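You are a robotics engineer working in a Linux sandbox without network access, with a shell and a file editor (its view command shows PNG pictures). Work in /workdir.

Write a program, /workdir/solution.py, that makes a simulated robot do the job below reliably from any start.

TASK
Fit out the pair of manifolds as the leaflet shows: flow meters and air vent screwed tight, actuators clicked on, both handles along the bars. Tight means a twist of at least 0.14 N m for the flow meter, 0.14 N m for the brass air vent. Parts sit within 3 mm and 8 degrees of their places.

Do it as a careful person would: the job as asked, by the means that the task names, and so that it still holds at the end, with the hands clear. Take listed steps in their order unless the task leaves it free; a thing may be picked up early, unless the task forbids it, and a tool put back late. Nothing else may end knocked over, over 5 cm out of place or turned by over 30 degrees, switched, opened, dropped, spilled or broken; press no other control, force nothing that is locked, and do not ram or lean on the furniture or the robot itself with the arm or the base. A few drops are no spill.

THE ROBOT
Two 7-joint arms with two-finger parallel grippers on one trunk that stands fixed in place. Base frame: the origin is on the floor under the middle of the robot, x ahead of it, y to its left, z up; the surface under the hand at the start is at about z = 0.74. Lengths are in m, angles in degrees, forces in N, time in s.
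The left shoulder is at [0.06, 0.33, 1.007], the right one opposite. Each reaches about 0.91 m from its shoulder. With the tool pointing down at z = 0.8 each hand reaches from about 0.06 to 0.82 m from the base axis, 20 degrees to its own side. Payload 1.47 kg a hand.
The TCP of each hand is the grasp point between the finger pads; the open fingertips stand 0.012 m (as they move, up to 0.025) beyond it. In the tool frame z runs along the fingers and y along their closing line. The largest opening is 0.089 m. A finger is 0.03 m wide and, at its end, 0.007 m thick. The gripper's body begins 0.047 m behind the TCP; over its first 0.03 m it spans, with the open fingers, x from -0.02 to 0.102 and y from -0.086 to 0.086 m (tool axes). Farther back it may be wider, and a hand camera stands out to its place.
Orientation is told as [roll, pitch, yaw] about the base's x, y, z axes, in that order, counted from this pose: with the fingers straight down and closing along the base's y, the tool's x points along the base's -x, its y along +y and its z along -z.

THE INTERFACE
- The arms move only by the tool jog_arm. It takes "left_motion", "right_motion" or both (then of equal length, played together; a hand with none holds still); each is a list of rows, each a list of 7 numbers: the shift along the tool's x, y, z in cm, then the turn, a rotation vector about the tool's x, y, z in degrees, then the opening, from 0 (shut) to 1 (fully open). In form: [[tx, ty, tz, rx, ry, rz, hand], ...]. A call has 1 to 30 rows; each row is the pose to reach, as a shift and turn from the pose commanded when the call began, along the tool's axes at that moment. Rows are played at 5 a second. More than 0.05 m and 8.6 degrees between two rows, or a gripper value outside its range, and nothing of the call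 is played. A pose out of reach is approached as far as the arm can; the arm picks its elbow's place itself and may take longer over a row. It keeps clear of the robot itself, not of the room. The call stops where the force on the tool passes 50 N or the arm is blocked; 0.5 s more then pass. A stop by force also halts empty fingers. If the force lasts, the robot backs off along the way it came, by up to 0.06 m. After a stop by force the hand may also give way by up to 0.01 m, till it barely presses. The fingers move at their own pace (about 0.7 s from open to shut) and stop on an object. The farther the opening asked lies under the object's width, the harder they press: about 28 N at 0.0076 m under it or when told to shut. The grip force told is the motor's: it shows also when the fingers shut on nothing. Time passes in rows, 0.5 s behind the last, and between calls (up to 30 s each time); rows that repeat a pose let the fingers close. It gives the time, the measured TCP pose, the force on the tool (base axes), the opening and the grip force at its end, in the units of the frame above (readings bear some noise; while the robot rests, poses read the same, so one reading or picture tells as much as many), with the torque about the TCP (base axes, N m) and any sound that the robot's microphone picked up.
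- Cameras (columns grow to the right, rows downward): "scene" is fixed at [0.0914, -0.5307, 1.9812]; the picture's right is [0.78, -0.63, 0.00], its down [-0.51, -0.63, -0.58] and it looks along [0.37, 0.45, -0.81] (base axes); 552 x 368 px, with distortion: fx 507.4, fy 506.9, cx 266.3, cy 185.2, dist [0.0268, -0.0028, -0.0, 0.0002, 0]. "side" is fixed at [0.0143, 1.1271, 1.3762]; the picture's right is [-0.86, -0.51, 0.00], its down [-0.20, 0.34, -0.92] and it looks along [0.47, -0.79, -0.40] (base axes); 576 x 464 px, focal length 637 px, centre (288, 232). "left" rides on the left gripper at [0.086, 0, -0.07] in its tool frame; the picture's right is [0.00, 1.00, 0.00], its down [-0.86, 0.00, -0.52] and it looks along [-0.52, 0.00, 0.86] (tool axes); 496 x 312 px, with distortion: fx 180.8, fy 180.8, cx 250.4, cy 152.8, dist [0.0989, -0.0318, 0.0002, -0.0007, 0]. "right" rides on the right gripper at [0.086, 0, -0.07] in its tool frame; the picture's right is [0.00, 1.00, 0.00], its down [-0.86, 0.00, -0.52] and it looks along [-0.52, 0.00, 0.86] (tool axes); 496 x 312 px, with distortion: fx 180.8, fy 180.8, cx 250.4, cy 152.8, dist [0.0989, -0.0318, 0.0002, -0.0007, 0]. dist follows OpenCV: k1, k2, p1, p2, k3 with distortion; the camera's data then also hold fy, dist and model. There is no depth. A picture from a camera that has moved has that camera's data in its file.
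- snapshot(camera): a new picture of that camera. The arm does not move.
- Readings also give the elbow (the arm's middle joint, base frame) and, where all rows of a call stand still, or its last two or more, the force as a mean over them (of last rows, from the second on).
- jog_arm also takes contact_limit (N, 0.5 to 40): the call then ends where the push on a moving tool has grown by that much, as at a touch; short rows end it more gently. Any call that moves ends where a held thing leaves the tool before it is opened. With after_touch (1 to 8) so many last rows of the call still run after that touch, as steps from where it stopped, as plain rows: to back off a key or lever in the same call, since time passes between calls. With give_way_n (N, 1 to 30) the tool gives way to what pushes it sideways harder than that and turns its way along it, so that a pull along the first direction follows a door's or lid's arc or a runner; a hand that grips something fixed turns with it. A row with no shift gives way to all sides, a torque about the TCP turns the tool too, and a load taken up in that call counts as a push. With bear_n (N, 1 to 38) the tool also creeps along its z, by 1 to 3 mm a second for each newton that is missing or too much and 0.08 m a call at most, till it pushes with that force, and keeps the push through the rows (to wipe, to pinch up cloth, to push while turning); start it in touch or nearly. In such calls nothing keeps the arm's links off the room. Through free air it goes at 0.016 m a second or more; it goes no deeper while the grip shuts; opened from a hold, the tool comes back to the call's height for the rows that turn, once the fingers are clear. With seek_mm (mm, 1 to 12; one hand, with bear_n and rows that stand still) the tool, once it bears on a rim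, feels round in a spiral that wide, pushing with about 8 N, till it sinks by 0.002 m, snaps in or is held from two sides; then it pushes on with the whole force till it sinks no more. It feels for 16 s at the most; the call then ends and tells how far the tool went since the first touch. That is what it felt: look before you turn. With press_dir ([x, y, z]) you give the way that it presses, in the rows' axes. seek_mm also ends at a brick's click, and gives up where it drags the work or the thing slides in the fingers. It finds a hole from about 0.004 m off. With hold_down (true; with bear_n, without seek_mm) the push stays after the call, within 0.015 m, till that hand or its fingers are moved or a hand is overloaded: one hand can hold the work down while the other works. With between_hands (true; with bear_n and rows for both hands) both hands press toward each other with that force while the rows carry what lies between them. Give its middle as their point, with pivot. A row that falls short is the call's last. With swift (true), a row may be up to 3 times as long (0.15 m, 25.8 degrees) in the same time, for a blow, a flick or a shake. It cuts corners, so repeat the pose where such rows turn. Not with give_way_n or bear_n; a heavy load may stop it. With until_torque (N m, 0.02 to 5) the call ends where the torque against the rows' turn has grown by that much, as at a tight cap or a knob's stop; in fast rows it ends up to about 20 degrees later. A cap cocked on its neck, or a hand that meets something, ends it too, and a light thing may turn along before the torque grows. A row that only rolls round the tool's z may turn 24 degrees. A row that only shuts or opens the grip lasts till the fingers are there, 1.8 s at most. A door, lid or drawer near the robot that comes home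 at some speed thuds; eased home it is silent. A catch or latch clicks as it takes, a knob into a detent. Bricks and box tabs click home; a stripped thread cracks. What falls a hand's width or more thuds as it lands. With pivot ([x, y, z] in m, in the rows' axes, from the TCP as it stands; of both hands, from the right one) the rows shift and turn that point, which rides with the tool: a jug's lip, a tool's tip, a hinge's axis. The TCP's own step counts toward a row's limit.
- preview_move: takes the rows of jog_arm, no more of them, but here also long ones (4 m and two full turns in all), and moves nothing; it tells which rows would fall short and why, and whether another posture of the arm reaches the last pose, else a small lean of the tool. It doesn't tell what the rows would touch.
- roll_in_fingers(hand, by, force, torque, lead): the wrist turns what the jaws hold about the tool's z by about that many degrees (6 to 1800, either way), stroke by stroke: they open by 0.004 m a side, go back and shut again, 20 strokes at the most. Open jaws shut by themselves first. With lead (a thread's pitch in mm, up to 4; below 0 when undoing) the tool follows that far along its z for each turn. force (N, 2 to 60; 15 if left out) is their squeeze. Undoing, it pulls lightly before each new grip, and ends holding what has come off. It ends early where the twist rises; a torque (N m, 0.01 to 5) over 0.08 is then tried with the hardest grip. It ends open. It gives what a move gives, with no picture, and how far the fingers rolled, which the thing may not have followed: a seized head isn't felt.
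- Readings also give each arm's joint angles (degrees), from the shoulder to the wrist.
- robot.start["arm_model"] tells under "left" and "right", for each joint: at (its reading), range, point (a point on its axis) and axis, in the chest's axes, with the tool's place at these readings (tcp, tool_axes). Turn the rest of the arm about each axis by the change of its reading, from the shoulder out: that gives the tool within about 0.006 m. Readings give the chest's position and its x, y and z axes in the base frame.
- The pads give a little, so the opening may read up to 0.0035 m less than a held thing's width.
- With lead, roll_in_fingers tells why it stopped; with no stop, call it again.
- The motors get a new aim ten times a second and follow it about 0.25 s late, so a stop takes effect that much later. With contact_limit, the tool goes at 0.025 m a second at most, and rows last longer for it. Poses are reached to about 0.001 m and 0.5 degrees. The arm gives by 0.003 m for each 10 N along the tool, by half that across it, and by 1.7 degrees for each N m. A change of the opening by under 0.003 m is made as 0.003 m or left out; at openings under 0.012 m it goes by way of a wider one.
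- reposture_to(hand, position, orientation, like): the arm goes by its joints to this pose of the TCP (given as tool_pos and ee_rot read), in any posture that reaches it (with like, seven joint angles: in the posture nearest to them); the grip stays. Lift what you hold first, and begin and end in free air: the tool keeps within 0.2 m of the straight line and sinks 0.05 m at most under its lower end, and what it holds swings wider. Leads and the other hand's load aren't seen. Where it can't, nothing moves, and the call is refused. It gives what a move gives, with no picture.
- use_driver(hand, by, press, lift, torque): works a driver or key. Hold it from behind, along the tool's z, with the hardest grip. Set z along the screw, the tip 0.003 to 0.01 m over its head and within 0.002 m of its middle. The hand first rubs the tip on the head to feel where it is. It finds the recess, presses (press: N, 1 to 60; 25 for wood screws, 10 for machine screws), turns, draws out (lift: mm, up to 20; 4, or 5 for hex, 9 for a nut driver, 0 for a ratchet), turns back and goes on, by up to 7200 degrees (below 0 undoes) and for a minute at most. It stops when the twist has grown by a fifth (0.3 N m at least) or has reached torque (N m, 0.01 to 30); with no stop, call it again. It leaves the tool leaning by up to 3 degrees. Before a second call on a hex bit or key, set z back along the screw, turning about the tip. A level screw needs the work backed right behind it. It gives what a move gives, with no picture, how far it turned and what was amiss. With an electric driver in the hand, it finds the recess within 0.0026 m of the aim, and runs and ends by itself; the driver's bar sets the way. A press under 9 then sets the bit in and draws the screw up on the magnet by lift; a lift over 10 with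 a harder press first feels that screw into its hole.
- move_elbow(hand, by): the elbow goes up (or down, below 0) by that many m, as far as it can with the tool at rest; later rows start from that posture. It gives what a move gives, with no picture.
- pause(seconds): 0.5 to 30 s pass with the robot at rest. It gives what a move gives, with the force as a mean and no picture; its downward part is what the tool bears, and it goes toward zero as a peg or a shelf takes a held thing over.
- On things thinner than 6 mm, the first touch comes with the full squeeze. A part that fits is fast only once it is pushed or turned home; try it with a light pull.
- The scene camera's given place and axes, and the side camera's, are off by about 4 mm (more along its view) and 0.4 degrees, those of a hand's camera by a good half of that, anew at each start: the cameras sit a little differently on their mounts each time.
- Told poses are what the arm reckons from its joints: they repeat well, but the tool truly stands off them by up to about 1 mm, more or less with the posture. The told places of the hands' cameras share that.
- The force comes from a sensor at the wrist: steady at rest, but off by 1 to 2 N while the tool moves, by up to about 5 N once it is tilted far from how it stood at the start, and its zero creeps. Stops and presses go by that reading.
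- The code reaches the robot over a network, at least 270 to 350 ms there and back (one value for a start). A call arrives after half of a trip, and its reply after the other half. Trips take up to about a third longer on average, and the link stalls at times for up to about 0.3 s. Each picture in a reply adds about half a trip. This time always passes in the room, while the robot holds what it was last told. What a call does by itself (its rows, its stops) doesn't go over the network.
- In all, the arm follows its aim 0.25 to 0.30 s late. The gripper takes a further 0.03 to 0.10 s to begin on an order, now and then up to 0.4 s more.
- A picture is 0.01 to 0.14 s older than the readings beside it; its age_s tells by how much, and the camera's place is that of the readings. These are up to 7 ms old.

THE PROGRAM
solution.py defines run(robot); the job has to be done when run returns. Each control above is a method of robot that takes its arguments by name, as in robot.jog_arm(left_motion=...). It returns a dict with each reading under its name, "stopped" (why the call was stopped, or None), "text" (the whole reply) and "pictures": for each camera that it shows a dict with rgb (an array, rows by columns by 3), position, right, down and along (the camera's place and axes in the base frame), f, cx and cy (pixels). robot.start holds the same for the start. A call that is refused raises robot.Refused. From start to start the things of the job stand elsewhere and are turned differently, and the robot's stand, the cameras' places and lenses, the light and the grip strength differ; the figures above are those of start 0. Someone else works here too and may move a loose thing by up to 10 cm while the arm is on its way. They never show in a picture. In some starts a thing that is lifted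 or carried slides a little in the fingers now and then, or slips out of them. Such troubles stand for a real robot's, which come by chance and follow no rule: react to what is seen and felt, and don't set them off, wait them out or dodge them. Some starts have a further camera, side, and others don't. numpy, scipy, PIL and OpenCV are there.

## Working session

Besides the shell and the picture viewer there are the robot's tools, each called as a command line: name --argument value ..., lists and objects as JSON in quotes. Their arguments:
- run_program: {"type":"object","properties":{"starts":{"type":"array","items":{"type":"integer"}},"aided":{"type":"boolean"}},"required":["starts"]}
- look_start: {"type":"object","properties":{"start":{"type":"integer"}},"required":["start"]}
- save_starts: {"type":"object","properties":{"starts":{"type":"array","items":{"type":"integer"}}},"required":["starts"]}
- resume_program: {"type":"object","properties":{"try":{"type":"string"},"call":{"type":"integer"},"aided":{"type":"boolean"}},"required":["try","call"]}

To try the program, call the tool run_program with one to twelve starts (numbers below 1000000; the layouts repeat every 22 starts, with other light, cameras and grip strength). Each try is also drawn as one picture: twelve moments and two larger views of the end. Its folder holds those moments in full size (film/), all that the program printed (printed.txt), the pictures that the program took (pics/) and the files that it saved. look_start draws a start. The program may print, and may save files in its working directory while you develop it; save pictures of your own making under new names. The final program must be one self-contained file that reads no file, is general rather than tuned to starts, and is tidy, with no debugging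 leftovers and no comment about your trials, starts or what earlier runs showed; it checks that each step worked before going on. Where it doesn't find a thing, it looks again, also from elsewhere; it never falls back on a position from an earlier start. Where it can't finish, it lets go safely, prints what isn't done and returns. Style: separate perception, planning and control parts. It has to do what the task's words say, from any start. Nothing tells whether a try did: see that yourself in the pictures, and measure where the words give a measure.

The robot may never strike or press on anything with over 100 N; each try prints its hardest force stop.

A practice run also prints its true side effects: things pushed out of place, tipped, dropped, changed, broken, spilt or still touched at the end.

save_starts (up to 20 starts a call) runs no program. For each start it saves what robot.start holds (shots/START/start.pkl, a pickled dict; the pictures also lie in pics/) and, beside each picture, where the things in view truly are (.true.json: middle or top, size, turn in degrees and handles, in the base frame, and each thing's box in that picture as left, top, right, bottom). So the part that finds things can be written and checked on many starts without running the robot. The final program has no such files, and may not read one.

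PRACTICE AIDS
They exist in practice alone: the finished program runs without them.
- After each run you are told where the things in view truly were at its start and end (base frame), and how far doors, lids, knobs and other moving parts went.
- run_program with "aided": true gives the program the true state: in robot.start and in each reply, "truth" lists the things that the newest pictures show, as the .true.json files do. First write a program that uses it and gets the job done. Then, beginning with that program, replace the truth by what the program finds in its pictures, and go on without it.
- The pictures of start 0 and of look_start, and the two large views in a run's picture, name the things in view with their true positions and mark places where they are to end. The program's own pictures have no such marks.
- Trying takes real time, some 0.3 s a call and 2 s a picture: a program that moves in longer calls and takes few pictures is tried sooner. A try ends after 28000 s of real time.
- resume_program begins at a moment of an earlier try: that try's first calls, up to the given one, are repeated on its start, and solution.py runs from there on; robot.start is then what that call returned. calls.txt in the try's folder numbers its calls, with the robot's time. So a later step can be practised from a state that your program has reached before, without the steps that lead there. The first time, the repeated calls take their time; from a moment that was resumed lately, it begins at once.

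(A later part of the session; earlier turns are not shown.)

```bash
cd /workdir; cat dev/src/60_job.py; cat dev/build.py dev/spy.py dev/e_drop.py
```

```text
# ======================================================================
# The job
# ======================================================================

ATTEMPTS = 8
WOUND = 70
CLOSE = 0.22
SLIDES = np.arange(5, -36, -2.5)
PERCHED = 4.5 * MM
FIRST_LOOKS = ((0.56, 0.10, 15), (0.52, -0.05, 30), (0.52, 0.22, 0))
TABLE_SPOTS = ((0.72, -0.32), (0.55, -0.30), (0.75, 0.30), (0.76, 0.50), (0.55, 0.50), (0.52, 0.25))
MORE_SPOTS = ((0.45, 0.10), (0.42, 0.62), (0.70, 0.65), (0.85, 0.40), (0.66, 0.10),
              (0.42, -0.45), (0.68, -0.48), (0.85, -0.38), (0.45, -0.12), (0.66, -0.10))


class Job:
    """Works through the leaflet's steps, with one arm at a time."""

    def __init__(self, robot):
        self.link = Link(robot)
        self.arms = {hand: Arm(self.link, hand) for hand in ("right", "left")}
        self.slots = leaflet()
        self.scene = self.planner = self.busy = None

    # Getting about

    def use(self, hand, afresh=False):
        """An empty arm in a plain posture, with the other one out of its way."""
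        arm = self.arms[hand]
        if afresh or self.busy != hand or slant(arm.aim) > STEEP or np.abs(arm.joints[[2, 4]]).max() > WOUND:
            self.park()
        self.busy = hand
        return arm

    def park(self):
        if self.busy:
            arm = self.arms[self.busy]
            self.travel(arm, arm.reach.home)
            arm.go_home()
            self.busy = None

    def travel(self, arm, goal, width=None):
        """Bring a hand over everything to a pose. The fingers narrow before the way and widen after it."""
        width = arm.width if width is None else width
        arm.width = min(arm.width, width)
        cloud = np.vstack([hand_cloud(arm.load.width), arm.load.points]) if arm.load else hand_cloud(arm.width)
        for corner in self.planner.route(arm.hand, arm.joints, arm.aim, goal, cloud):
            arm.move(corner)
        if width > arm.width:
            arm.set_fingers(width)

    # Looking

    def find_manifold(self):
        """Find the manifold, and learn from it how each camera sits on its hand."""
        for arm in self.arms.values():
            arm.go_home()
        arm = self.use("right")
        for x, y, heading in FIRST_LOOKS:
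            arm.move(Pose(np.array([x, -y, 1.04]), attitude(heading, 25)))
            views = [arm.look()]
            arm.calibration.table = table_colour(views)
            pose, score = spot_manifold(views[0])
            if score > 0.3:
                break
        else:
            raise Mishap("the manifold is not to be seen")
        self.scene = Scene(pose)
        self.planner = Planner(self.scene, {hand: arm.reach for hand, arm in self.arms.items()})
        for hand, arm in self.arms.items():
            side = arm.reach.side
            for aside, lean, distance in ((0, 25, 0.30), (-70, 0, 0.22), (0, 15, 0.21), (90, 0, 0.22))[hand == "right":]:
                target = self.scene.manifold.apply([0, side * 0.05, 0.09])
                self.travel(self.use(hand), self.planner.viewpoint(hand, target, side * aside, lean, distance))
                views.append(arm.look())
                if arm.calibration.table is None:
                    arm.calibration.table = table_colour(views[-1:])
            self.scene.manifold, share = calibrate(views, self.scene.manifold)
            if share < 0.3:
                raise Mishap("the manifold's outlines do not fit")
            self.planner = Planner(self.scene, self.planner.reaches)
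            self.survey(spot for spot in TABLE_SPOTS if spot[1] * side > 0)
        self.survey(MORE_SPOTS, enough=self.scene.complete)

    def survey(self, spots, aside=0, enough=lambda: False):
        """Look at spots of the table from above, one after the other, until enough has been found."""
        for x, y in spots:
            if enough():
                return
            arm = self.use("left" if y > 0 else "right")
            away = np.linalg.norm(arm.reach.shoulder[:2] - [x, y])
            lean = np.interp(away, (0.3, 0.48, 0.66, 0.85), (0, 28, 28, STEEP - 1))
            try:
                self.travel(arm, self.planner.viewpoint(arm.hand, np.array([x, y, TABLE_Z]), aside, lean, 0.31), OPEN)
            except Mishap as mishap:
                print(f"A look is left out: {mishap}")
            self.scene.update(arm.look())

    def search(self, kind, place, asides=(0,)):
        """Look for the missing parts of a kind, standing or fallen: from where the hand is, at a place, and farther off."""
        self.scene.upset, place = True, tuple(place[:2])
        self.scene.update(self.arms[self.busy or "right"].look())
        spots = sorted(TABLE_SPOTS + MORE_SPOTS,
                       key=lambda spot: (spot[1] * place[1] < 0, np.linalg.norm(np.subtract(spot, place))))
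        for aside in asides:
            self.survey([place, *spots], aside, lambda: self.scene.missing(kind) <= 0)

    def find(self, slot):
        """The loose parts that will do for a slot; only the one that sits on it, if one does. Look if none is known."""
        def known():
            return [part for part in self.scene.loose if part.kind is slot.kind]

        if not known():
            self.search(slot.kind, self.arms[self.busy or "right"].tool.at, (0, 40, -40))
        if not known():
            raise Mishap(f"no {slot.kind.name} is to be seen")
        place = (self.scene.manifold @ slot.place).at
        return [part for part in known() if np.linalg.norm(part.pose.at - place) < 30 * MM] or known()

    def watch(self, arm):
        """Look at what an arm holds and allow for how far it has slid. Returns the view."""
        view, load = arm.look(), arm.load
        before = view.tool @ load.shown
        now = sight_height(view, Body(load.kind.solids, before), SLIDES, self.scene.bodies())
        if now is None:
            raise Mishap(f"the {load.kind.name} is not seen where it was held")
        if abs(now.at[2] - before.at[2]) > 1.5 * MM:
            arm.load = load.moved(view.tool.axes.T @ UP * (now.at[2] - before.at[2]))
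        return view

    # Taking a part

    def face(self, slot):
        """Bring a hand over what is to be taken next for a slot, once that has been looked at from close by."""
        for tries in range(ATTEMPTS):
            parts = self.find(slot)
            fetch = self.planner.fetch(slot, parts)
            if fetch is None:
                self.survey([part.pose.at[:2] for part in parts], (30, -30)[self.scene.looks % 2])
                raise Mishap(f"there is no way to take the {slot.kind.name}")
            arm, above = self.arms[fetch.hand], fetch.way()[-1]
            if tries and self.busy == fetch.hand and arm.width == fetch.opening and arm.aim.near(above, 12 * MM, 10):
                return arm, fetch
            self.travel(self.use(fetch.hand, fetch.grip.lean > STEEP), above, fetch.opening)
            if tries and fetch.part.seen == self.scene.looks and fetch.part.range < CLOSE:
                return arm, fetch
            self.scene.update(arm.look())
        raise Mishap(f"the {slot.kind.name} is not where it seems to be")

    def take(self, arm, fetch):
        """Pick up a part from above it."""
        try:
            load = self.grasp(arm, fetch)
        except Mishap:
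            self.planner.failures.append(fetch.tool)
            arm.set_fingers(fetch.opening)
            self.withdraw(arm, fetch.way()[1:])
            self.scene.loose.remove(fetch.part)
            self.search(fetch.part.kind, fetch.part.pose.at)
            raise
        self.scene.loose.remove(fetch.part)
        arm.load = load
        try:
            self.withdraw(arm, fetch.way()[1:])
        except Mishap:
            self.withdraw(arm, fetch.way()[1:])
            raise

    def grasp(self, arm, fetch):
        """Go down to a part and shut the fingers on it. Returns it as their load."""
        part, way, others = fetch.part, fetch.way(), self.scene.bodies(fetch.part)
        arm.move(way[-1])
        for pose in way[-2::-1]:
            arm.approach(pose)
        pose = sight_resting(arm.look(), part, others)
        if pose is None:
            raise Mishap(f"the {part.kind.name} is not between the fingers")
        part.pose = pose
        arm.move(fetch.tool)
        arm.set_fingers(0)
        load, view = fetch.load(arm.tool), arm.look()
        shown = sight_height(view, Body(part.kind.solids, arm.tool @ load.pose), (0,), others)
        if shown is None or not arm.holds(load.width):
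            raise Mishap(f"the fingers have no proper hold of the {part.kind.name}")
        return replace(load, width=arm.opening, shown=view.tool.inverse() @ shown)

    def withdraw(self, arm, way):
        """Leave a place among things by those poses of a way that lie above the hand."""
        for pose in way:
            if pose.at[2] > arm.aim.at[2] + MM:
                arm.move(pose, 12 * MM)

    def set_down(self, arm):
        """Put what an arm holds on a free spot of the table."""
        self.attempt(self.watch, arm)
        tool, _ = self.planner.berthing(arm.hand, arm.load, self.planner.room())
        if tool is None:
            raise Mishap(f"there is no room to put the {arm.load.kind.name} down")
        self.travel(arm, tool.raised(BERTH_HEIGHT))
        self.let_go(arm)

    def let_go(self, arm):
        """Lower what an arm holds until it touches, let go of it and see how it comes to rest."""
        above, part = arm.aim, Part(arm.load.kind, arm.aim @ arm.load.pose)
        height = above.apply(arm.load.points)[:, 2].min() - TABLE_Z
        try:
            if not arm.feel(above.raised(15 * MM - height), BUMP, 6 * MM):
                arm.feel(above.raised(-8 * MM - height))
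        finally:
            arm.release()
            arm.rise_to(above)
        part.pose = part.ground.raised(TABLE_Z - part.ground.at[2]) @ part.rest.pose
        self.scene.loose.append(part)
        self.search(part.kind, part.pose.at)

    # Putting it in its place

    def seat(self, arm, slot):
        """Put the part that an arm holds into its slot, let go of it and see that it is there."""
        snaps, resting = self.link.snaps, (self.scene.manifold @ slot.place).raised(slot.rest)
        try:
            self.insert(arm, slot)
        except Dropped as dropped:
            if np.linalg.norm(dropped.place[:2] - resting.at[:2]) > 40 * MM:
                raise
        pose = sight_fitted(arm.look(), Part(slot.kind, resting), self.scene.bodies())
        if pose is None:
            raise Dropped(slot.kind, resting.at)
        if pose.at[2] > resting.at[2] + PERCHED:
            self.scene.loose.append(Part(slot.kind, pose))
            raise Mishap(f"the {slot.name} sits too high")
        slot.part = Part(slot.kind, resting)
        slot.done = not slot.fastening or (slot.fastening == "click" and self.link.snaps > snaps)
        self.scene.fitted.append(slot.part)

    def insert(self, arm, slot):
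        angle, _ = self.planner.seating(arm.hand, arm.load, slot, self.planner.room(slot.base and slot.base.part))
        if angle is None:
            raise Mishap(f"there is no room to fit the {slot.name}")
        turned = slot.place @ Pose.upright(0, 0, 0, angle)
        hover = (self.scene.manifold @ turned).raised(slot.top + HOVER) @ arm.load.pose.inverse()
        self.travel(arm, hover)
        try:
            rest = self.sink(arm, slot, turned, hover)
            if slot.fastening == "thread":
                arm.play(arc(arm.aim.raised(-MM), rest.at, 0, FIRST_TURN))
            arm.release()
        finally:
            arm.rise_to(hover)

    def sink(self, arm, slot, turned, hover):
        """Sight a slot and lower the held part until it is in or holds fast. Returns the part's pose there."""
        snaps = self.link.snaps
        for _ in range(3):
            arm.move(hover, 12 * MM)
            view = self.watch(arm)
            manifold = sight_slot(view, self.scene, slot, Body(slot.kind.solids, view.tool @ arm.load.pose))
            rest = (manifold @ turned).raised(slot.rest)
            if arm.lower(rest, slot):
                if arm.excess(rest) > slot.leeway:
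                    self.watch(arm)
                if arm.excess(rest) > slot.leeway:
                    arm.work_in(rest, slot)
                if arm.excess(rest) < slot.leeway or self.link.snaps > snaps or not arm.lift_off():
                    return rest
        raise Mishap(f"the {slot.name} does not go in")

    def screw(self, slot):
        hand, tool, sweep = self.planner.stance(slot, self.busy)
        arm, width = self.use(hand), slot.kind.width + PLAY
        self.travel(arm, tool.raised(0.045), width)
        axis = (sight_slot(arm.look(), self.scene, slot) @ slot.place).at
        tool = tool.moved(axis - (self.scene.manifold @ slot.place).at)
        arm.move(tool.raised(0.045))
        try:
            arm.approach(tool)
            arm.screw(tool, axis, sweep, slot.kind)
        finally:
            arm.set_fingers(width)
            arm.rise_to(tool.raised(0.06))

    def click(self, slot):
        hand, tool = self.planner.pressing(slot.part, self.busy)
        arm, snaps = self.use(hand), self.link.snaps
        self.travel(arm, tool.raised(HOVER), 0.0)
        arm.move(tool.raised(8 * MM))
        if arm.feel(tool.raised(-5 * MM)):
            arm.press()
        arm.rise_to(tool.raised(HOVER))
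        if self.link.snaps == snaps:
            raise Mishap(f"the {slot.name} did not click")

    def fill(self, slot):
        """Fetch, seat and fasten one part, going on from where an earlier attempt ended."""
        if slot.part is None:
            arm, fetch = self.face(slot)
            self.take(arm, fetch)
            if fetch.slot is None:
                return
            self.seat(arm, slot)
        if not slot.done:
            {"thread": self.screw, "click": self.click}[slot.fastening](slot)
        slot.part.pose, slot.done = self.scene.manifold @ slot.place, True

    def attempt(self, step, *arguments):
        """Try a step. If it goes wrong, say so, and look for what has fallen."""
        try:
            step(*arguments)
        except Mishap as mishap:
            print(f"Trouble: {mishap}")
            if isinstance(mishap, Dropped):
                self.attempt(self.search, mishap.kind, mishap.place)

    def empty_hands(self):
        """Put down what a hand still holds: on a free spot if that can be done, or else on what lies under it."""
        for arm, step in product(self.arms.values(), (self.set_down, self.set_down, self.let_go)):
            if arm.load:
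                self.attempt(step, arm)

    def work(self):
        self.find_manifold()
        for slot in self.slots:
            for _ in range(ATTEMPTS):
                if slot.done or (slot.base and not slot.base.done):
                    break
                self.attempt(self.fill, slot)
                self.empty_hands()
        self.park()


def run(robot):
    job = Job(robot)
    job.attempt(job.work)
    undone = [slot.name for slot in job.slots if not slot.done]
    print("Not done: " + ", ".join(undone) if undone else "All parts are fitted.")
"""build.py final | dev [state.pkl] [only=a,b] [extra=file]"""
import sys,glob,base64
src=''.join(open(f).read() for f in sorted(glob.glob('/workdir/dev/src/*.py')))
if sys.argv[1]!='final':
    st=[a for a in sys.argv[2:] if a.endswith('.pkl')]; only=[a[5:].split(',') for a in sys.argv[2:] if a.startswith('only=')]
    src+=open('/workdir/dev/plain.py').read()
    src+='import base64\nRESUME = '+(f'_pk.loads(base64.b64decode({base64.b64encode(open(st[0],"rb").read())!r}))' if st else 'None')+f'\nONLY = {only[0] if only else None}\n'
    src+=open('/workdir/dev/spy.py').read()
    for a in sys.argv[2:]:
        if a.startswith('extra='): src+=open(a[6:]).read()
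open('/workdir/solution.py','w').write(src); compile(src,'solution.py','exec'); print(len(src.split('\n')),'lines')
_S = {'n': RESUME['n'] if RESUME else 0, 't': 0, 'truth': [], 'depth': 0, 'job': None, 'real': _time.time()}
_log = open('log.txt', 'w', buffering=1); _rec = open('rec.pkl', 'wb')
def _say(*a): print(' ' * _S['depth'] + ' '.join(str(x) for x in a), file=_log)
_print = print
def print(*a):
    if str(a[0]).startswith(('Trouble', 'A look')): _say('PRINT', *a)
    else: _print(*a)
def _mm(v, d=1): return '[' + ' '.join(f'{x*1000:.{d}f}' for x in np.ravel(v)) + ']'
def _att(p):
    s, h = swing_and_heading(p.axes); return f'h{h:.0f} l{np.linalg.norm(s):.0f}'
_call = Link.call
def _spy_call(self, control, **kw):
    try: r = _call(self, control, **kw)
    except Mishap as e: _say('REFUSED', control, e); raise
    _S['n'] += 1; _S['t'] = self.readings['time']
    if control == 'snapshot':
        _S['truth'] = r.get('truth', []); _say(f"#{_S['n']} snapshot {kw['camera']}"); return r
    h = kw.get('hand') or ('left' if 'left_motion' in kw else 'right'); L = self.readings
    rows = kw.get(h + '_motion', [])
    ex = [l for l in r['text'].split('\n') if not l.startswith(('left_', 'right_', 'chest', 'time', 'stops so far')) and 'joints allow' not in l]
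    ex = ' | '.join(ex).split('; the commanded')[0].replace('the force on the tool changed by as much as was asked', 'TOUCH').replace('the torque grew by the amount asked', 'TORQUE')
    T = Pose(np.array(L[h + '_tool_pos']), Rotation.from_euler('xyz', L[h + '_ee_rot'], degrees=True).as_matrix() @ TOOL_DOWN)
    _say(f"#{_S['n']} t{L['time']:.0f} {h[0]} {control[:3]}{len(rows)}", *[f'{k[:3]}={v}' for k, v in kw.items() if k in ('contact_limit', 'until_torque', 'bear_n')], _mm(T.at), _att(T),
         'F', L[h + '_ft_force'], 'Tz', L[h + '_wrist_torque'][2], f"o{L[h + '_opening']*1000:.1f}", 'J' + ','.join(f'{q:.0f}' for q in L[h + '_joint angles']) if control != 'jog_arm' or len(rows) > 5 else '', ex[:200])
    return r
Link.call = _spy_call
_vinit = View.__init__
def _spy_view(self, picture, opening, calibration):
    _vinit(self, picture, opening, calibration)
    self._pic = {k: v for k, v in picture.items() if k != 'rgb'}; self._opening = opening
View.__init__ = _spy_view
_look = Arm.look
def _spy_look(self):
    v = _look(self); v._file = f"{_S['n']:03d}_{self.hand}.png"; return v
Arm.look = _spy_look
_TN = {'lock ring': 'red lock ring', 'actuator': 'valve actuator', 'red handle': 'red butterfly handle', 'blue handle': 'blue butterfly handle'}
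def _true(kind, pose):
    ts = [t for t in _S['truth'] if t['name'] == _TN.get(kind.name, kind.name)]
    if not ts: return f'tilt ?/{pose.tilt:.0f}'
    mid = pose.apply([0, 0, kind.points[:, 2].max() / 2])
    t = min(ts, key=lambda t: np.linalg.norm(t['centre'] - mid))
    return f"true-est {_mm([*(t['centre'] - mid)[:2], t['foot_top_z'][0] - pose.apply(kind.points)[:, 2].min()])} tilt {t['tilt']}/{pose.tilt:.1f} yaw {t['yaw']:.0f}/{pose.yaw:.0f}"
_refine = refine
def refine(*a, **k):
    r = _refine(*a, **k); _S['share'] = r[1]; return r
def _record(name, describe, owner=None):
    f = getattr(owner, name) if owner else globals()[name]
    def g(*a, **k):
        before = plain(a); t = _time.process_time(); r = f(*a, **k)
        _pk.dump((name, _S['n'], before, plain(r), _S['truth']), _rec); _rec.flush()
        _say('*', name, describe(r, *a), f'({_time.process_time() - t:.1f}s)')
        return r
    if owner: setattr(owner, name, g)
    else: globals()[name] = g
def _d(a, b): return f'd{_mm(b.at - a.at, 2)} r{np.round(turn_vector(b.axes @ a.axes.T), 1)}'
_record('sight_resting', lambda r, v, p, o: f"{p.kind.name} {_d(p.pose, r) if r else None} sh{_S['share']:.2f} {_true(p.kind, r or p.pose)}")
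_record('sight_slot', lambda r, v, s, sl, *c: f"{_d(s.manifold @ sl.place, r @ sl.place)} sh{_S['share']:.2f}")
_record('sight_fitted', lambda r, v, p, o: f"{r and _mm(r.at - p.pose.at)} {_true(p.kind, p.pose)}")
_record('sight_height', lambda r, v, b, s, o: f"{r and _d(b.pose, r)} {_true([k for k in KINDS if k.solids is b.solids][0], b.pose)}")
_record('calibrate', lambda r, V, p: f"{_mm(r[0].at)} yaw {r[0].yaw:.2f} sh{r[1]:.2f} mount {np.round(V[-1].calibration.mount / MOUNT_UNITS, 2)}")
_record('update', lambda r, s, v: f"missing { {k.name: s.missing(k) for k in KINDS if s.missing(k)} } rack {s.rack and _mm(s.rack.at, 0)} " + ' '.join(f'<{p.kind.name} {_mm(p.pose.at, 0)} {_true(p.kind, p.pose)}>' for p in s.loose if p.rest.tilt and p.seen == s.looks), Scene)
def _trace(owner, name, describe=lambda *a: '', result=None):
    f = getattr(owner, name)
    def g(self, *a, **k):
        if not result: _say('>', name, describe(*a))
        _S['depth'] += 1; t = _time.process_time()
        try: r = f(self, *a, **k)
        except Mishap as e: _say('!', name, e); raise
        finally: _S['depth'] -= 1
        if result: _say('*', name, result(r), f'({_time.process_time() - t:.1f}s)')
        return r
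    setattr(owner, name, g)
for _n in ('take', 'seat', 'screw', 'click', 'park', 'set_down', 'search'): _trace(Job, _n)
_trace(Arm, 'snug')
_seated = Arm.excess
def _spy_seated(self, rest):
    e = round((self.tool.apply(self.load.pose.at)[2] - rest.at[2]) * 1000, 1)
    if e != _S.get('excess'): _say('* excess', e)
    _S['excess'] = e; return _seated(self, rest)
Arm.excess = _spy_seated
for _n in ('work_in', 'lift_off'): _trace(Arm, _n)
_trace(Planner, 'fetch', result=lambda f: f and f"{f.hand} {f.part.kind.name} {_mm(f.part.pose.at)} tilt{f.part.pose.tilt:.0f} lean{f.grip.lean} spin{f.grip.spin} rise{f.grip.rise*1000:.0f} shift{f.grip.shift*1000:.0f} back{f.back*1000:.0f}" + ' STAGE' * (f.slot is None))
_trace(Planner, 'stance', result=lambda r: f"{r[0]} {_att(r[1])} sweep{r[2]}")
_fill = Job.fill
def _spy_fill(self, slot):
    _say(f"===== {slot.name} n{_S['n']} t{_S['t']:.0f} real{_time.time() - _S['real']:.0f}")
    st = {'model': {k: _S['start'][k] for k in ('arm_model', 'chest position', 'chest axes')}, 'n': _S['n'], 'scene': plain(self.scene), 'busy': self.busy,
          'slots': [(s.done, self.scene.fitted.index(s.part) if s.part else None) for s in self.slots],
          'arms': {h: (a.calibration.mount, a.calibration.table, a.width, None) for h, a in self.arms.items()}}
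    _pk.dump(st, open(f"state_{_S['n']}.pkl", 'wb'))
    return _fill(self, slot)
Job.fill = _spy_fill
if RESUME:
    def _restore(self):
        self.scene = unplain(RESUME['scene']); self.busy = RESUME['busy']
        for s, (done, k) in zip(self.slots, RESUME['slots']): s.done, s.part = done, None if k is None else self.scene.fitted[k]
        for h, (m, t, w, l) in RESUME['arms'].items():
            a = self.arms[h]; a.calibration.mount, a.calibration.table, a.width, a.load = m, t, w, unplain(l)
        self.planner = Planner(self.scene, {h: a.reach for h, a in self.arms.items()})
    Job.find_manifold = _restore
    _linit = Link.__init__
    def _spy_linit(self, robot):
        _linit(self, robot); self.readings.update(RESUME['model'])
        if 'left_tool_pos' not in self.readings: self.readings.update(robot.pause(seconds=0.5)); _S['n'] += 1
    Link.__init__ = _spy_linit
if ONLY:
    _leaflet = leaflet
    _work = Job.work
    def _spy_work(self):
        fm = self.find_manifold
        def g(): fm(); self.slots = [s for s in self.slots if any(o in s.name for o in ONLY)]
        self.find_manifold = g; return _work(self)
    Job.work = _spy_work
_run = run
def run(robot):
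    _S['start'] = RESUME['model'] if RESUME else robot.start
    try: _run(robot)
    finally: print(f"calls {_S['n']} sim {_S['t']:.0f} s real {_time.time() - _S['real']:.0f} s cpu {_time.process_time():.0f} s")

# practice experiment: open the fingers on the way, once for each slot
_insert = Job.insert; _dropped = set()
def _drop_insert(self, arm, slot):
    if slot.name in _dropped: return _insert(self, arm, slot)
    _dropped.add(slot.name)
    rng = np.random.default_rng(int(abs(arm.aim.at[0]) * 1e6) % 100000)
    up = arm.aim.raised(max(0, rng.uniform(0.86, 0.93) - arm.aim.at[2])); arm.move(up)
    goal = (self.scene.manifold @ slot.place).at
    way = np.r_[(goal - up.at)[:2], 0]; way *= rng.uniform(0.0, 0.07) / np.linalg.norm(way)
    poses = arm.reach.glide(arm.aim, up.moved(way), 15 * MM); poses += [poses[-1]] * 2
    load, arm.load = arm.load, None
    k = max(0, len(poses) - 4)
    arm.play(poses, [0] * k + [load.width + PLAY] * (len(poses) - k)); _say('DROP', _mm(arm.tool.apply(load.pose.at)))
    raise Dropped(load.kind, arm.tool.apply(load.pose.at))
Job.insert = _drop_insert
```

```bash
cd /workdir; python dev/build.py dev; cat dev/brief.py dev/lib.py dev/sh.sh dev/plain.py
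```

```text
2339 lines
import sys,re,glob
for run in [r for a in sys.argv[1:] for r in sorted(glob.glob(f'/workdir/runs/{a}*'))]:
    line='## '+run.split('/')[-1]
    for l in open(f'{run}/log.txt'):
        s=l.strip()
        if s.startswith('====='):
            m=re.match(r'===== (.*) n(\d+) t(\d+)',s); n=m[1].split(); line+=f' | {n[0][0]}{n[1][0]}{n[-1][-1] if n[-1].isdigit() else ""}#{m[2]}'
        elif s.startswith('* fetch') and 'None' not in s:
            m=re.search(r'fetch (.).* tilt(\S+) lean(\S+) spin(\S+) rise(\S+) shift(\S+) back(\S+)',s); f=f' {m[1]}{m[3]}'+'b'*(m[7]!='0')+f'T{m[2]}'*(int(m[2])>5)+'STAGE'*('STAGE' in s)
            line+=f if not line.endswith(f) else '.'
        elif s.startswith('* excess'): line+=' '+s.split()[2]
        elif 'bea=' in s: line+='s' if 'two sides' in s else 'S'
        elif s.startswith('> work_in'): line+='w'
        elif s.startswith('> lift_off'): line+='^'
        elif s.startswith('* fetch None'): line+=' NOWAY'
        elif s.startswith('> snug'): line+='~'
        elif s.startswith('> search'): line+=' SEARCH'
        elif s.startswith('> set_down'): line+=' SETDOWN'
        elif 'heard: snap' in s: line+=' c%.0f'%float(re.search(r'F \[.*?, .*?, (\S+)\]',s)[1])
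        elif s.startswith('! '): line+=' !'+s[2:70]
    print(line)
import sys,pickle,glob,time,os
exec(''.join(open(f).read() for f in sorted(glob.glob('/workdir/dev/src/*.py'))))
def tool_of(r,h): return Pose(np.array(r[h+'_tool_pos']),Rotation.from_euler('xyz',r[h+'_ee_rot'],degrees=True).as_matrix()@TOOL_DOWN)
def survey(start):
    data,o=pickle.load(open(glob.glob(f'/workdir/runs/01[23]_start{start}/survey.pkl')[0],'rb'))
    C={'left':Calibration(),'right':Calibration()}
    V={'left':[],'right':[]}; truth={}
    for h,p,r in data:
        V[h].append(View(p,0.0887,C[h]))
        for t in r['truth']: truth[(t['name'],tuple(t['centre']))]=t
    for h in V: C[h].table=table_colour(V[h][:1])
    f=f'/tmp/cal{start}.pkl'; M=None
    if os.path.exists(f):
        at,ax,C['left'].mount,C['right'].mount=pickle.load(open(f,'rb')); M=Pose(at,ax)
    return V,list(truth.values()),M
def draw(v,bodies,sc=3,all_edges=False,col=(0,255,0)):
    im=cv2.resize((255*(v.image/255)**0.75).astype(np.uint8)[...,::-1],None,fx=sc,fy=sc,interpolation=cv2.INTER_CUBIC)
    for b in bodies:
        if all_edges:
            import copy
            S=[copy.copy(s) for s in b.solids]
            for s in S: s.edges='tsb' if isinstance(s,Tube) else 'a'
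            b=Body(S,b.pose)
        p,_=b.outline(v.eye,max(0.001,2*v.pixel_size(b.pose.at))); p=b.pose.apply(p); p=p[v.inside(v.project(p))]
        for q in (v.project(p)+0.5)*sc-0.5: cv2.circle(im,(int(round(q[0])),int(round(q[1]))),1,col,-1)
    return im
KN=lambda:{'red lock ring':RING,'flow meter':FLOW_METER,'valve actuator':ACTUATOR,'red thermometer':RED_THERMOMETER,'blue thermometer':BLUE_THERMOMETER,'red butterfly handle':RED_HANDLE,'blue butterfly handle':BLUE_HANDLE}
def true_parts(T):
    K=KN()
    P=[(K[t['name']],Pose.upright(*t['centre'][:2],t['foot_top_z'][0],t['yaw'])) for t in T if t['name'] in K]
    b=np.array([t['centre'] for t in T if t['name']=='blue thermometer'][0]); r=np.array([t['centre'] for t in T if t['name']=='red thermometer'][0])
    fm=np.mean([t['centre'] for t in T if t['name']=='flow meter'],0)
    RP=Pose.upright(*((b+r)/2)[:2],TABLE_Z,bearing((b+r)/2-fm))
    P.append((VENT,RP@Pose.upright(0.07,0,0.0105)))
    return P,RP@Pose.upright(-0.035,0,0)
def crop(v,point,half,bodies=(),size=300,all_edges=False):
    c=v.project(point); r=half/v.pixel_size(point); sc=size/(2*r)
    A=np.array([[sc,0,size/2-sc*c[0]],[0,sc,size/2-sc*c[1]]])
    im=cv2.warpAffine((255*(v.image/255)**0.75).astype(np.uint8)[...,::-1],A,(size,size),flags=cv2.INTER_CUBIC)
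    import copy
    for b in bodies:
        if all_edges:
            S=[copy.copy(s) for s in b.solids]
            for s in S: s.edges=('tsbi' if s.bore else 'tsb') if isinstance(s,Tube) else 'a'
            b=Body(S,b.pose)
        p,_=b.outline(v.eye,0.002); p=b.pose.apply(p)
        for q in v.project(p)*sc+A[:,2]: cv2.circle(im,(int(round(q[0])),int(round(q[1]))),1,(0,255,0),-1)
    return im
def sheet(ims,cols,name='v/a.png'):
    ims=list(ims)
    while len(ims)%cols: ims.append(np.zeros_like(ims[0]))
    cv2.imwrite(name,np.vstack([np.hstack(ims[i:i+cols]) for i in range(0,len(ims),cols)]))
exec(open('/workdir/dev/plain.py').read())
def records(folder,names=None):
    folder=f'/workdir/runs/{folder}'
    with open(folder+'/rec.pkl','rb') as f:
        while True:
            try: name,n,args,res,truth=pickle.load(f)
            except (EOFError,pickle.UnpicklingError): return
            if names is None or name in names: yield name,n,unplain(args,folder),unplain(res,folder),truth
S () 
{ 
    awk -v a="$2" -v b="$3" '{ if (match($0,/#[0-9]+/)) n=substr($0,RSTART+1,RLENGTH-1)+0; if (n>=a && n<=b) print }' runs/$1/log.txt | cut -c1-${4:-170} | sed 's/stopped in row \([0-9]*\) ([a-z]* hand):/r\1/'
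}


# ---------------------------------------------------------------- dev only
import pickle as _pk, time as _time, os as _os
def plain(x):
    if isinstance(x, Pose): return ('~pose', x.at, x.axes)
    if isinstance(x, Kind): return ('~kind', x.name)
    if isinstance(x, Part): return ('~part', x.kind.name, plain(x.pose), x.range, x.seen)
    if isinstance(x, Slot): return ('~slot', x.name)
    if isinstance(x, View): return ('~view', x._pic, x._file, x._opening, x.calibration.mount.copy(), x.calibration.table)
    if isinstance(x, Scene): return ('~scene', plain(x.manifold), plain(x.rack), plain(x.loose), plain(x.fitted), x.looks, x.upset)
    if isinstance(x, Body):
        for n, s in _SOLIDS().items():
            if x.solids is s: return ('~body', n, plain(x.pose))
        return None
    if isinstance(x, (list, tuple)): return [plain(y) for y in x]
    if isinstance(x, dict): return {k: plain(y) for k, y in x.items()}
    return x
def _SOLIDS(): return {'M': MANIFOLD, 'L': LEAFLET_STAND, 'R': RACK, **{k.name: k.solids for k in KINDS}}
@lru_cache(maxsize=None)
def _pictures(folder):
    import glob, json
    return {(tuple(j['position']), j.get('age_s')): f[:-4] + 'png' for f in glob.glob(folder + '/pics/*.json') if 'true' not in f for j in [json.load(open(f))]}
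def _picture_file(folder, pic): return _pictures(folder)[(tuple(float(p) for p in pic['position']), pic.get('age_s'))]
def unplain(x, folder=''):
    u = lambda y: unplain(y, folder)
    K = {k.name: k for k in KINDS}
    if isinstance(x, tuple):
        t = x[0]
        if t == '~pose': return Pose(x[1], x[2])
        if t == '~kind': return K[x[1]]
        if t == '~part': return Part(K[x[1]], u(x[2]), x[3], x[4])
        if t == '~slot': return [s for s in leaflet() if s.name == x[1]][0]
        if t == '~body': return Body(_SOLIDS()[x[1]], u(x[2]))
        if t == '~scene':
            s = Scene(u(x[1])); s.rack, s.loose, s.fitted, s.looks = u(x[2]), u(x[3]), u(x[4]), x[5]; s.upset = bool(x[6]) if len(x) > 6 else False; return s
        if t == '~view':
            v = View({**x[1], 'rgb': cv2.imread(_picture_file(folder, x[1]))[..., ::-1]}, x[3], Calibration(x[4], x[5])); v._file, v._pic, v._opening = x[2], x[1], x[3]; return v
    if isinstance(x, list): return [u(y) for y in x]
    if isinstance(x, dict): return {k: u(y) for k, y in x.items()}
    return x
```

run_program --starts '[22,27,36,40,42,44,45,46,47,48,49,50]' --aided true

```text
start 22: the program crashed; ended at 4 s after 1 calls; force stops 0; side effects: none; picture: runs/026_start22/film.png
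truly, at the start (base frame, m): red lock ring middle [0.703, 0.276, 0.747], turned -96.0 degrees; red lock ring middle [0.731, 0.348, 0.747], turned -91.0 degrees; red lock ring middle [0.781, 0.209, 0.747], turned -95.0 degrees; red lock ring middle [0.906, 0.318, 0.747], turned -67.0 degrees; red thermometer middle [0.667, -0.339, 0.764], turned -96.0 degrees; red butterfly handle middle [0.542, 0.448, 0.752], turned -39.0 degrees; blue thermometer middle [0.674, -0.269, 0.764], turned -96.0 degrees; blue butterfly handle middle [0.724, 0.44, 0.752], turned 9.0 degrees; flow meter middle [0.54, -0.254, 0.785], turned -96.0 degrees; valve actuator middle [0.471, 0.195, 0.766], turned -103.0 degrees; flow meter middle [0.605, -0.261, 0.785], turned -81.0 degrees; valve actuator middle [0.561, 0.33, 0.766], turned -62.0 degrees; flow meter middle [0.532, -0.324, 0.785], turned -66.0 degrees; valve actuator middle [0.633, 0.261, 0.766], turned -73.0 degrees; flow meter middle [0.597, -0.331, 0.785], turned -51.0 degrees; valve actuator middle [0.668, 0.368, 0.766], turned -113.0 degrees
truly, at the end (base frame, m): red lock ring middle [0.703, 0.276, 0.747], turned -96.0 degrees; red lock ring middle [0.731, 0.348, 0.747], turned -91.0 degrees; red lock ring middle [0.781, 0.209, 0.747], turned -95.0 degrees; red lock ring middle [0.906, 0.318, 0.747], turned -67.0 degrees; red thermometer middle [0.667, -0.339, 0.764], turned -96.0 degrees; red butterfly handle middle [0.542, 0.448, 0.752], turned -39.0 degrees; blue thermometer middle [0.674, -0.269, 0.764], turned -96.0 degrees; blue butterfly handle middle [0.724, 0.44, 0.752], turned 9.0 degrees; flow meter middle [0.54, -0.254, 0.785], turned -96.0 degrees; valve actuator middle [0.471, 0.195, 0.766], turned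 -103.0 degrees; flow meter middle [0.605, -0.261, 0.785], turned -81.0 degrees; valve actuator middle [0.561, 0.33, 0.766], turned -62.0 degrees; flow meter middle [0.532, -0.324, 0.785], turned -66.0 degrees; valve actuator middle [0.633, 0.261, 0.766], turned -73.0 degrees; flow meter middle [0.597, -0.331, 0.785], turned -51.0 degrees; valve actuator middle [0.668, 0.368, 0.766], turned -113.0 degrees
calls 1 sim 4 s real 2 s cpu 0 s
Traceback (most recent call last):
  File "solution.py", line 2337, in run
    try: _run(robot)
         ~~~~^^^^^^^
  File "solution.py", line 2174, in run
    job.attempt(job.work)
    ~~~~~~~~~~~^^^^^^^^^^
  File "solution.py", line 2149, in attempt
    step(*arguments)
    ~~~~^^^^^^^^^^^^
  File "solution.py", line 2162, in work
    self.find_manifold()
    ~~~~~~~~~~~~~~~~~~^^
  File "solution.py", line 1898, in find_manifold
    arm.go_home()
    ~~~~~~~~~~~^^
  File "solution.py", line 1695, in go_home
    self.link.call("reposture_to", hand=self.hand, position=self.reach.home.at.tolist(), orientation=[0, 0, 180],
    ~~~~~~~~~~~~~~^^^^^^^^^^^^^^^^^^^^^^^^^^^^^^^^^^^^^^^^^^^^^^^^^^^^^^^^^^^^^^^^^^^^^^^^^^^^^^^^^^^^^^^^^^^^^^^
  File "solution.py", line 2243, in _spy_call
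    _say(f"#{_S['n']} t{L['time']:.0f} {h[0]} {control[:3]}{len(rows)}", *[f'{k[:3]}={v}' for k, v in kw.items() if k in ('contact_limit', 'until_torque', 'bear_n')], _mm(T.at), _att(T),
    ~~~~^^^^^^^^^^^^^^^^^^^^^^^^^^^^^^^^^^^^^^^^^^^^^^^^^^^^^^^^^^^^^^^^^^^^^^^^^^^^^^^^^^^^^^^^^^^^^^^^^^^^^^^^^^^^^^^^^^^^^^^^^^^^^^^^^^^^^^^^^^^^^^^^^^^^^^^^^^^^^^^^^^^^^^^^^^^^^^^^^^
  File "solution.py", line 2223, in _say
    def _say(*a): print(' ' * _S['depth'] + ' '.join(str(x) for x in a), file=_log)
                  ~~~~~^^^^^^^^^^^^^^^^^^^^^^^^^^^^^^^^^^^^^^^^^^^^^^^^^^^^^^^^^^^^
TypeError: print() got an unexpected keyword argument 'file'

start 27: the program crashed; ended at 4 s after 1 calls; force stops 0; side effects: none; picture: runs/026_start27/film.png
truly, at the start (base frame, m): red lock ring middle [0.724, 0.214, 0.747], turned -58.0 degrees; red lock ring middle [0.678, 0.458, 0.747], turned -127.0 degrees; red lock ring middle [0.71, 0.326, 0.747], turned -63.0 degrees; red lock ring middle [0.735, 0.427, 0.747], turned -89.0 degrees; red thermometer middle [0.674, -0.312, 0.764], turned -96.0 degrees; red butterfly handle middle [0.563, 0.521, 0.752], turned -15.0 degrees; blue thermometer middle [0.682, -0.243, 0.764], turned -96.0 degrees; blue butterfly handle middle [0.808, 0.445, 0.752], turned -29.0 degrees; flow meter middle [0.548, -0.228, 0.785], turned -96.0 degrees; valve actuator middle [0.479, 0.321, 0.766], turned -95.0 degrees; flow meter middle [0.612, -0.235, 0.785], turned -81.0 degrees; valve actuator middle [0.512, 0.442, 0.766], turned -73.0 degrees; flow meter middle [0.54, -0.297, 0.785], turned -66.0 degrees; valve actuator middle [0.573, 0.353, 0.766], turned -111.0 degrees; flow meter middle [0.604, -0.304, 0.785], turned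 -51.0 degrees; valve actuator middle [0.605, 0.421, 0.766], turned -85.0 degrees
truly, at the end (base frame, m): red lock ring middle [0.724, 0.214, 0.747], turned -58.0 degrees; red lock ring middle [0.678, 0.458, 0.747], turned -127.0 degrees; red lock ring middle [0.71, 0.326, 0.747], turned -63.0 degrees; red lock ring middle [0.735, 0.427, 0.747], turned -89.0 degrees; red thermometer middle [0.674, -0.312, 0.764], turned -96.0 degrees; red butterfly handle middle [0.563, 0.521, 0.752], turned -15.0 degrees; blue thermometer middle [0.682, -0.243, 0.764], turned -96.0 degrees; blue butterfly handle middle [0.808, 0.445, 0.752], turned -29.0 degrees; flow meter middle [0.548, -0.228, 0.785], turned -96.0 degrees; valve actuator middle [0.479, 0.321, 0.766], turned -95.0 degrees; flow meter middle [0.612, -0.235, 0.785], turned -81.0 degrees; valve actuator middle [0.512, 0.442, 0.766], turned -73.0 degrees; flow meter middle [0.54, -0.297, 0.785], turned -66.0 degrees; valve actuator middle [0.573, 0.353, 0.766], turned -111.0 degrees; flow meter middle [0.604, -0.304, 0.785], turned -51.0 degrees; valve actuator middle [0.605, 0.421, 0.766], turned -85.0 degrees
calls 1 sim 3 s real 2 s cpu 0 s
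Traceback (most recent call last):
  File "solution.py", line 2337, in run
    try: _run(robot)
         ~~~~^^^^^^^
  File "solution.py", line 2174, in run
    job.attempt(job.work)
    ~~~~~~~~~~~^^^^^^^^^^
  File "solution.py", line 2149, in attempt
    step(*arguments)
    ~~~~^^^^^^^^^^^^
  File "solution.py", line 2162, in work
    self.find_manifold()
    ~~~~~~~~~~~~~~~~~~^^
  File "solution.py", line 1898, in find_manifold
    arm.go_home()
    ~~~~~~~~~~~^^
  File "solution.py", line 1695, in go_home
    self.link.call("reposture_to", hand=self.hand, position=self.reach.home.at.tolist(), orientation=[0, 0, 180],
    ~~~~~~~~~~~~~~^^^^^^^^^^^^^^^^^^^^^^^^^^^^^^^^^^^^^^^^^^^^^^^^^^^^^^^^^^^^^^^^^^^^^^^^^^^^^^^^^^^^^^^^^^^^^^^
  File "solution.py", line 2243, in _spy_call
    _say(f"#{_S['n']} t{L['time']:.0f} {h[0]} {control[:3]}{len(rows)}", *[f'{k[:3]}={v}' for k, v in kw.items() if k in ('contact_limit', 'until_torque', 'bear_n')], _mm(T.at), _att(T),
    ~~~~^^^^^^^^^^^^^^^^^^^^^^^^^^^^^^^^^^^^^^^^^^^^^^^^^^^^^^^^^^^^^^^^^^^^^^^^^^^^^^^^^^^^^^^^^^^^^^^^^^^^^^^^^^^^^^^^^^^^^^^^^^^^^^^^^^^^^^^^^^^^^^^^^^^^^^^^^^^^^^^^^^^^^^^^^^^^^^^^^^
  File "solution.py", line 2223, in _say
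    def _say(*a): print(' ' * _S['depth'] + ' '.join(str(x) for x in a), file=_log)
                  ~~~~~^^^^^^^^^^^^^^^^^^^^^^^^^^^^^^^^^^^^^^^^^^^^^^^^^^^^^^^^^^^^
TypeError: print() got an unexpected keyword argument 'file'

start 36: the program crashed; ended at 4 s after 1 calls; force stops 0; side effects: none; picture: runs/026_start36/film.png
truly, at the start (base frame, m): red lock ring middle [0.782, 0.33, 0.747], turned -97.0 degrees; red lock ring middle [0.742, 0.474, 0.747], turned -105.0 degrees; red lock ring middle [0.849, 0.393, 0.747], turned -119.0 degrees; red lock ring middle [0.765, 0.407, 0.747], turned -117.0 degrees; red thermometer middle [0.628, -0.269, 0.764], turned -93.0 degrees; red butterfly handle middle [0.646, 0.501, 0.752], turned -33.0 degrees; blue thermometer middle [0.632, -0.2, 0.764], turned -93.0 degrees; blue butterfly handle middle [0.74, 0.552, 0.752], turned 7.0 degrees; flow meter middle [0.497, -0.192, 0.785], turned -93.0 degrees; valve actuator middle [0.513, 0.35, 0.766], turned -60.0 degrees; flow meter middle [0.562, -0.196, 0.785], turned -78.0 degrees; valve actuator middle [0.562, 0.512, 0.766], turned -102.0 degrees; flow meter middle [0.493, -0.262, 0.785], turned -63.0 degrees; valve actuator middle [0.593, 0.408, 0.766], turned -64.0 degrees; flow meter middle [0.558, -0.265, 0.785], turned -48.0 degrees; valve actuator middle [0.667, 0.421, 0.766], turned -63.0 degrees
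truly, at the end (base frame, m): red lock ring middle [0.782, 0.33, 0.747], turned -97.0 degrees; red lock ring middle [0.742, 0.474, 0.747], turned -105.0 degrees; red lock ring middle [0.849, 0.393, 0.747], turned -119.0 degrees; red lock ring middle [0.765, 0.407, 0.747], turned -117.0 degrees; red thermometer middle [0.628, -0.269, 0.764], turned -93.0 degrees; red butterfly handle middle [0.646, 0.501, 0.752], turned -33.0 degrees; blue thermometer middle [0.632, -0.2, 0.764], turned -93.0 degrees; blue butterfly handle middle [0.74, 0.552, 0.752], turned 7.0 degrees; flow meter middle [0.497, -0.192, 0.785], turned -93.0 degrees; valve actuator middle [0.513, 0.35, 0.766], turned -60.0 degrees; flow meter middle [0.562, -0.196, 0.785], turned -78.0 degrees; valve actuator middle [0.562, 0.512, 0.766], turned -102.0 degrees; flow meter middle [0.493, -0.262, 0.785], turned -63.0 degrees; valve actuator middle [0.593, 0.408, 0.766], turned -64.0 degrees; flow meter middle [0.558, -0.265, 0.785], turned -48.0 degrees; valve actuator middle [0.667, 0.421, 0.766], turned -63.0 degrees
calls 1 sim 3 s real 2 s cpu 0 s
Traceback (most recent call last):
  File "solution.py", line 2337, in run
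    try: _run(robot)
         ~~~~^^^^^^^
  File "solution.py", line 2174, in run
    job.attempt(job.work)
    ~~~~~~~~~~~^^^^^^^^^^
  File "solution.py", line 2149, in attempt
    step(*arguments)
    ~~~~^^^^^^^^^^^^
  File "solution.py", line 2162, in work
    self.find_manifold()
    ~~~~~~~~~~~~~~~~~~^^
  File "solution.py", line 1898, in find_manifold
    arm.go_home()
    ~~~~~~~~~~~^^
  File "solution.py", line 1695, in go_home
    self.link.call("reposture_to", hand=self.hand, position=self.reach.home.at.tolist(), orientation=[0, 0, 180],
    ~~~~~~~~~~~~~~^^^^^^^^^^^^^^^^^^^^^^^^^^^^^^^^^^^^^^^^^^^^^^^^^^^^^^^^^^^^^^^^^^^^^^^^^^^^^^^^^^^^^^^^^^^^^^^
  File "solution.py", line 2243, in _spy_call
    _say(f"#{_S['n']} t{L['time']:.0f} {h[0]} {control[:3]}{len(rows)}", *[f'{k[:3]}={v}' for k, v in kw.items() if k in ('contact_limit', 'until_torque', 'bear_n')], _mm(T.at), _att(T),
    ~~~~^^^^^^^^^^^^^^^^^^^^^^^^^^^^^^^^^^^^^^^^^^^^^^^^^^^^^^^^^^^^^^^^^^^^^^^^^^^^^^^^^^^^^^^^^^^^^^^^^^^^^^^^^^^^^^^^^^^^^^^^^^^^^^^^^^^^^^^^^^^^^^^^^^^^^^^^^^^^^^^^^^^^^^^^^^^^^^^^^^
  File "solution.py", line 2223, in _say
    def _say(*a): print(' ' * _S['depth'] + ' '.join(str(x) for x in a), file=_log)
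                  ~~~~~^^^^^^^^^^^^^^^^^^^^^^^^^^^^^^^^^^^^^^^^^^^^^^^^^^^^^^^^^^^^
TypeError: print() got an unexpected keyword argument 'file'

start 40: the program crashed; ended at 4 s after 1 calls; force stops 0; side effects: none; picture: runs/026_start40/film.png
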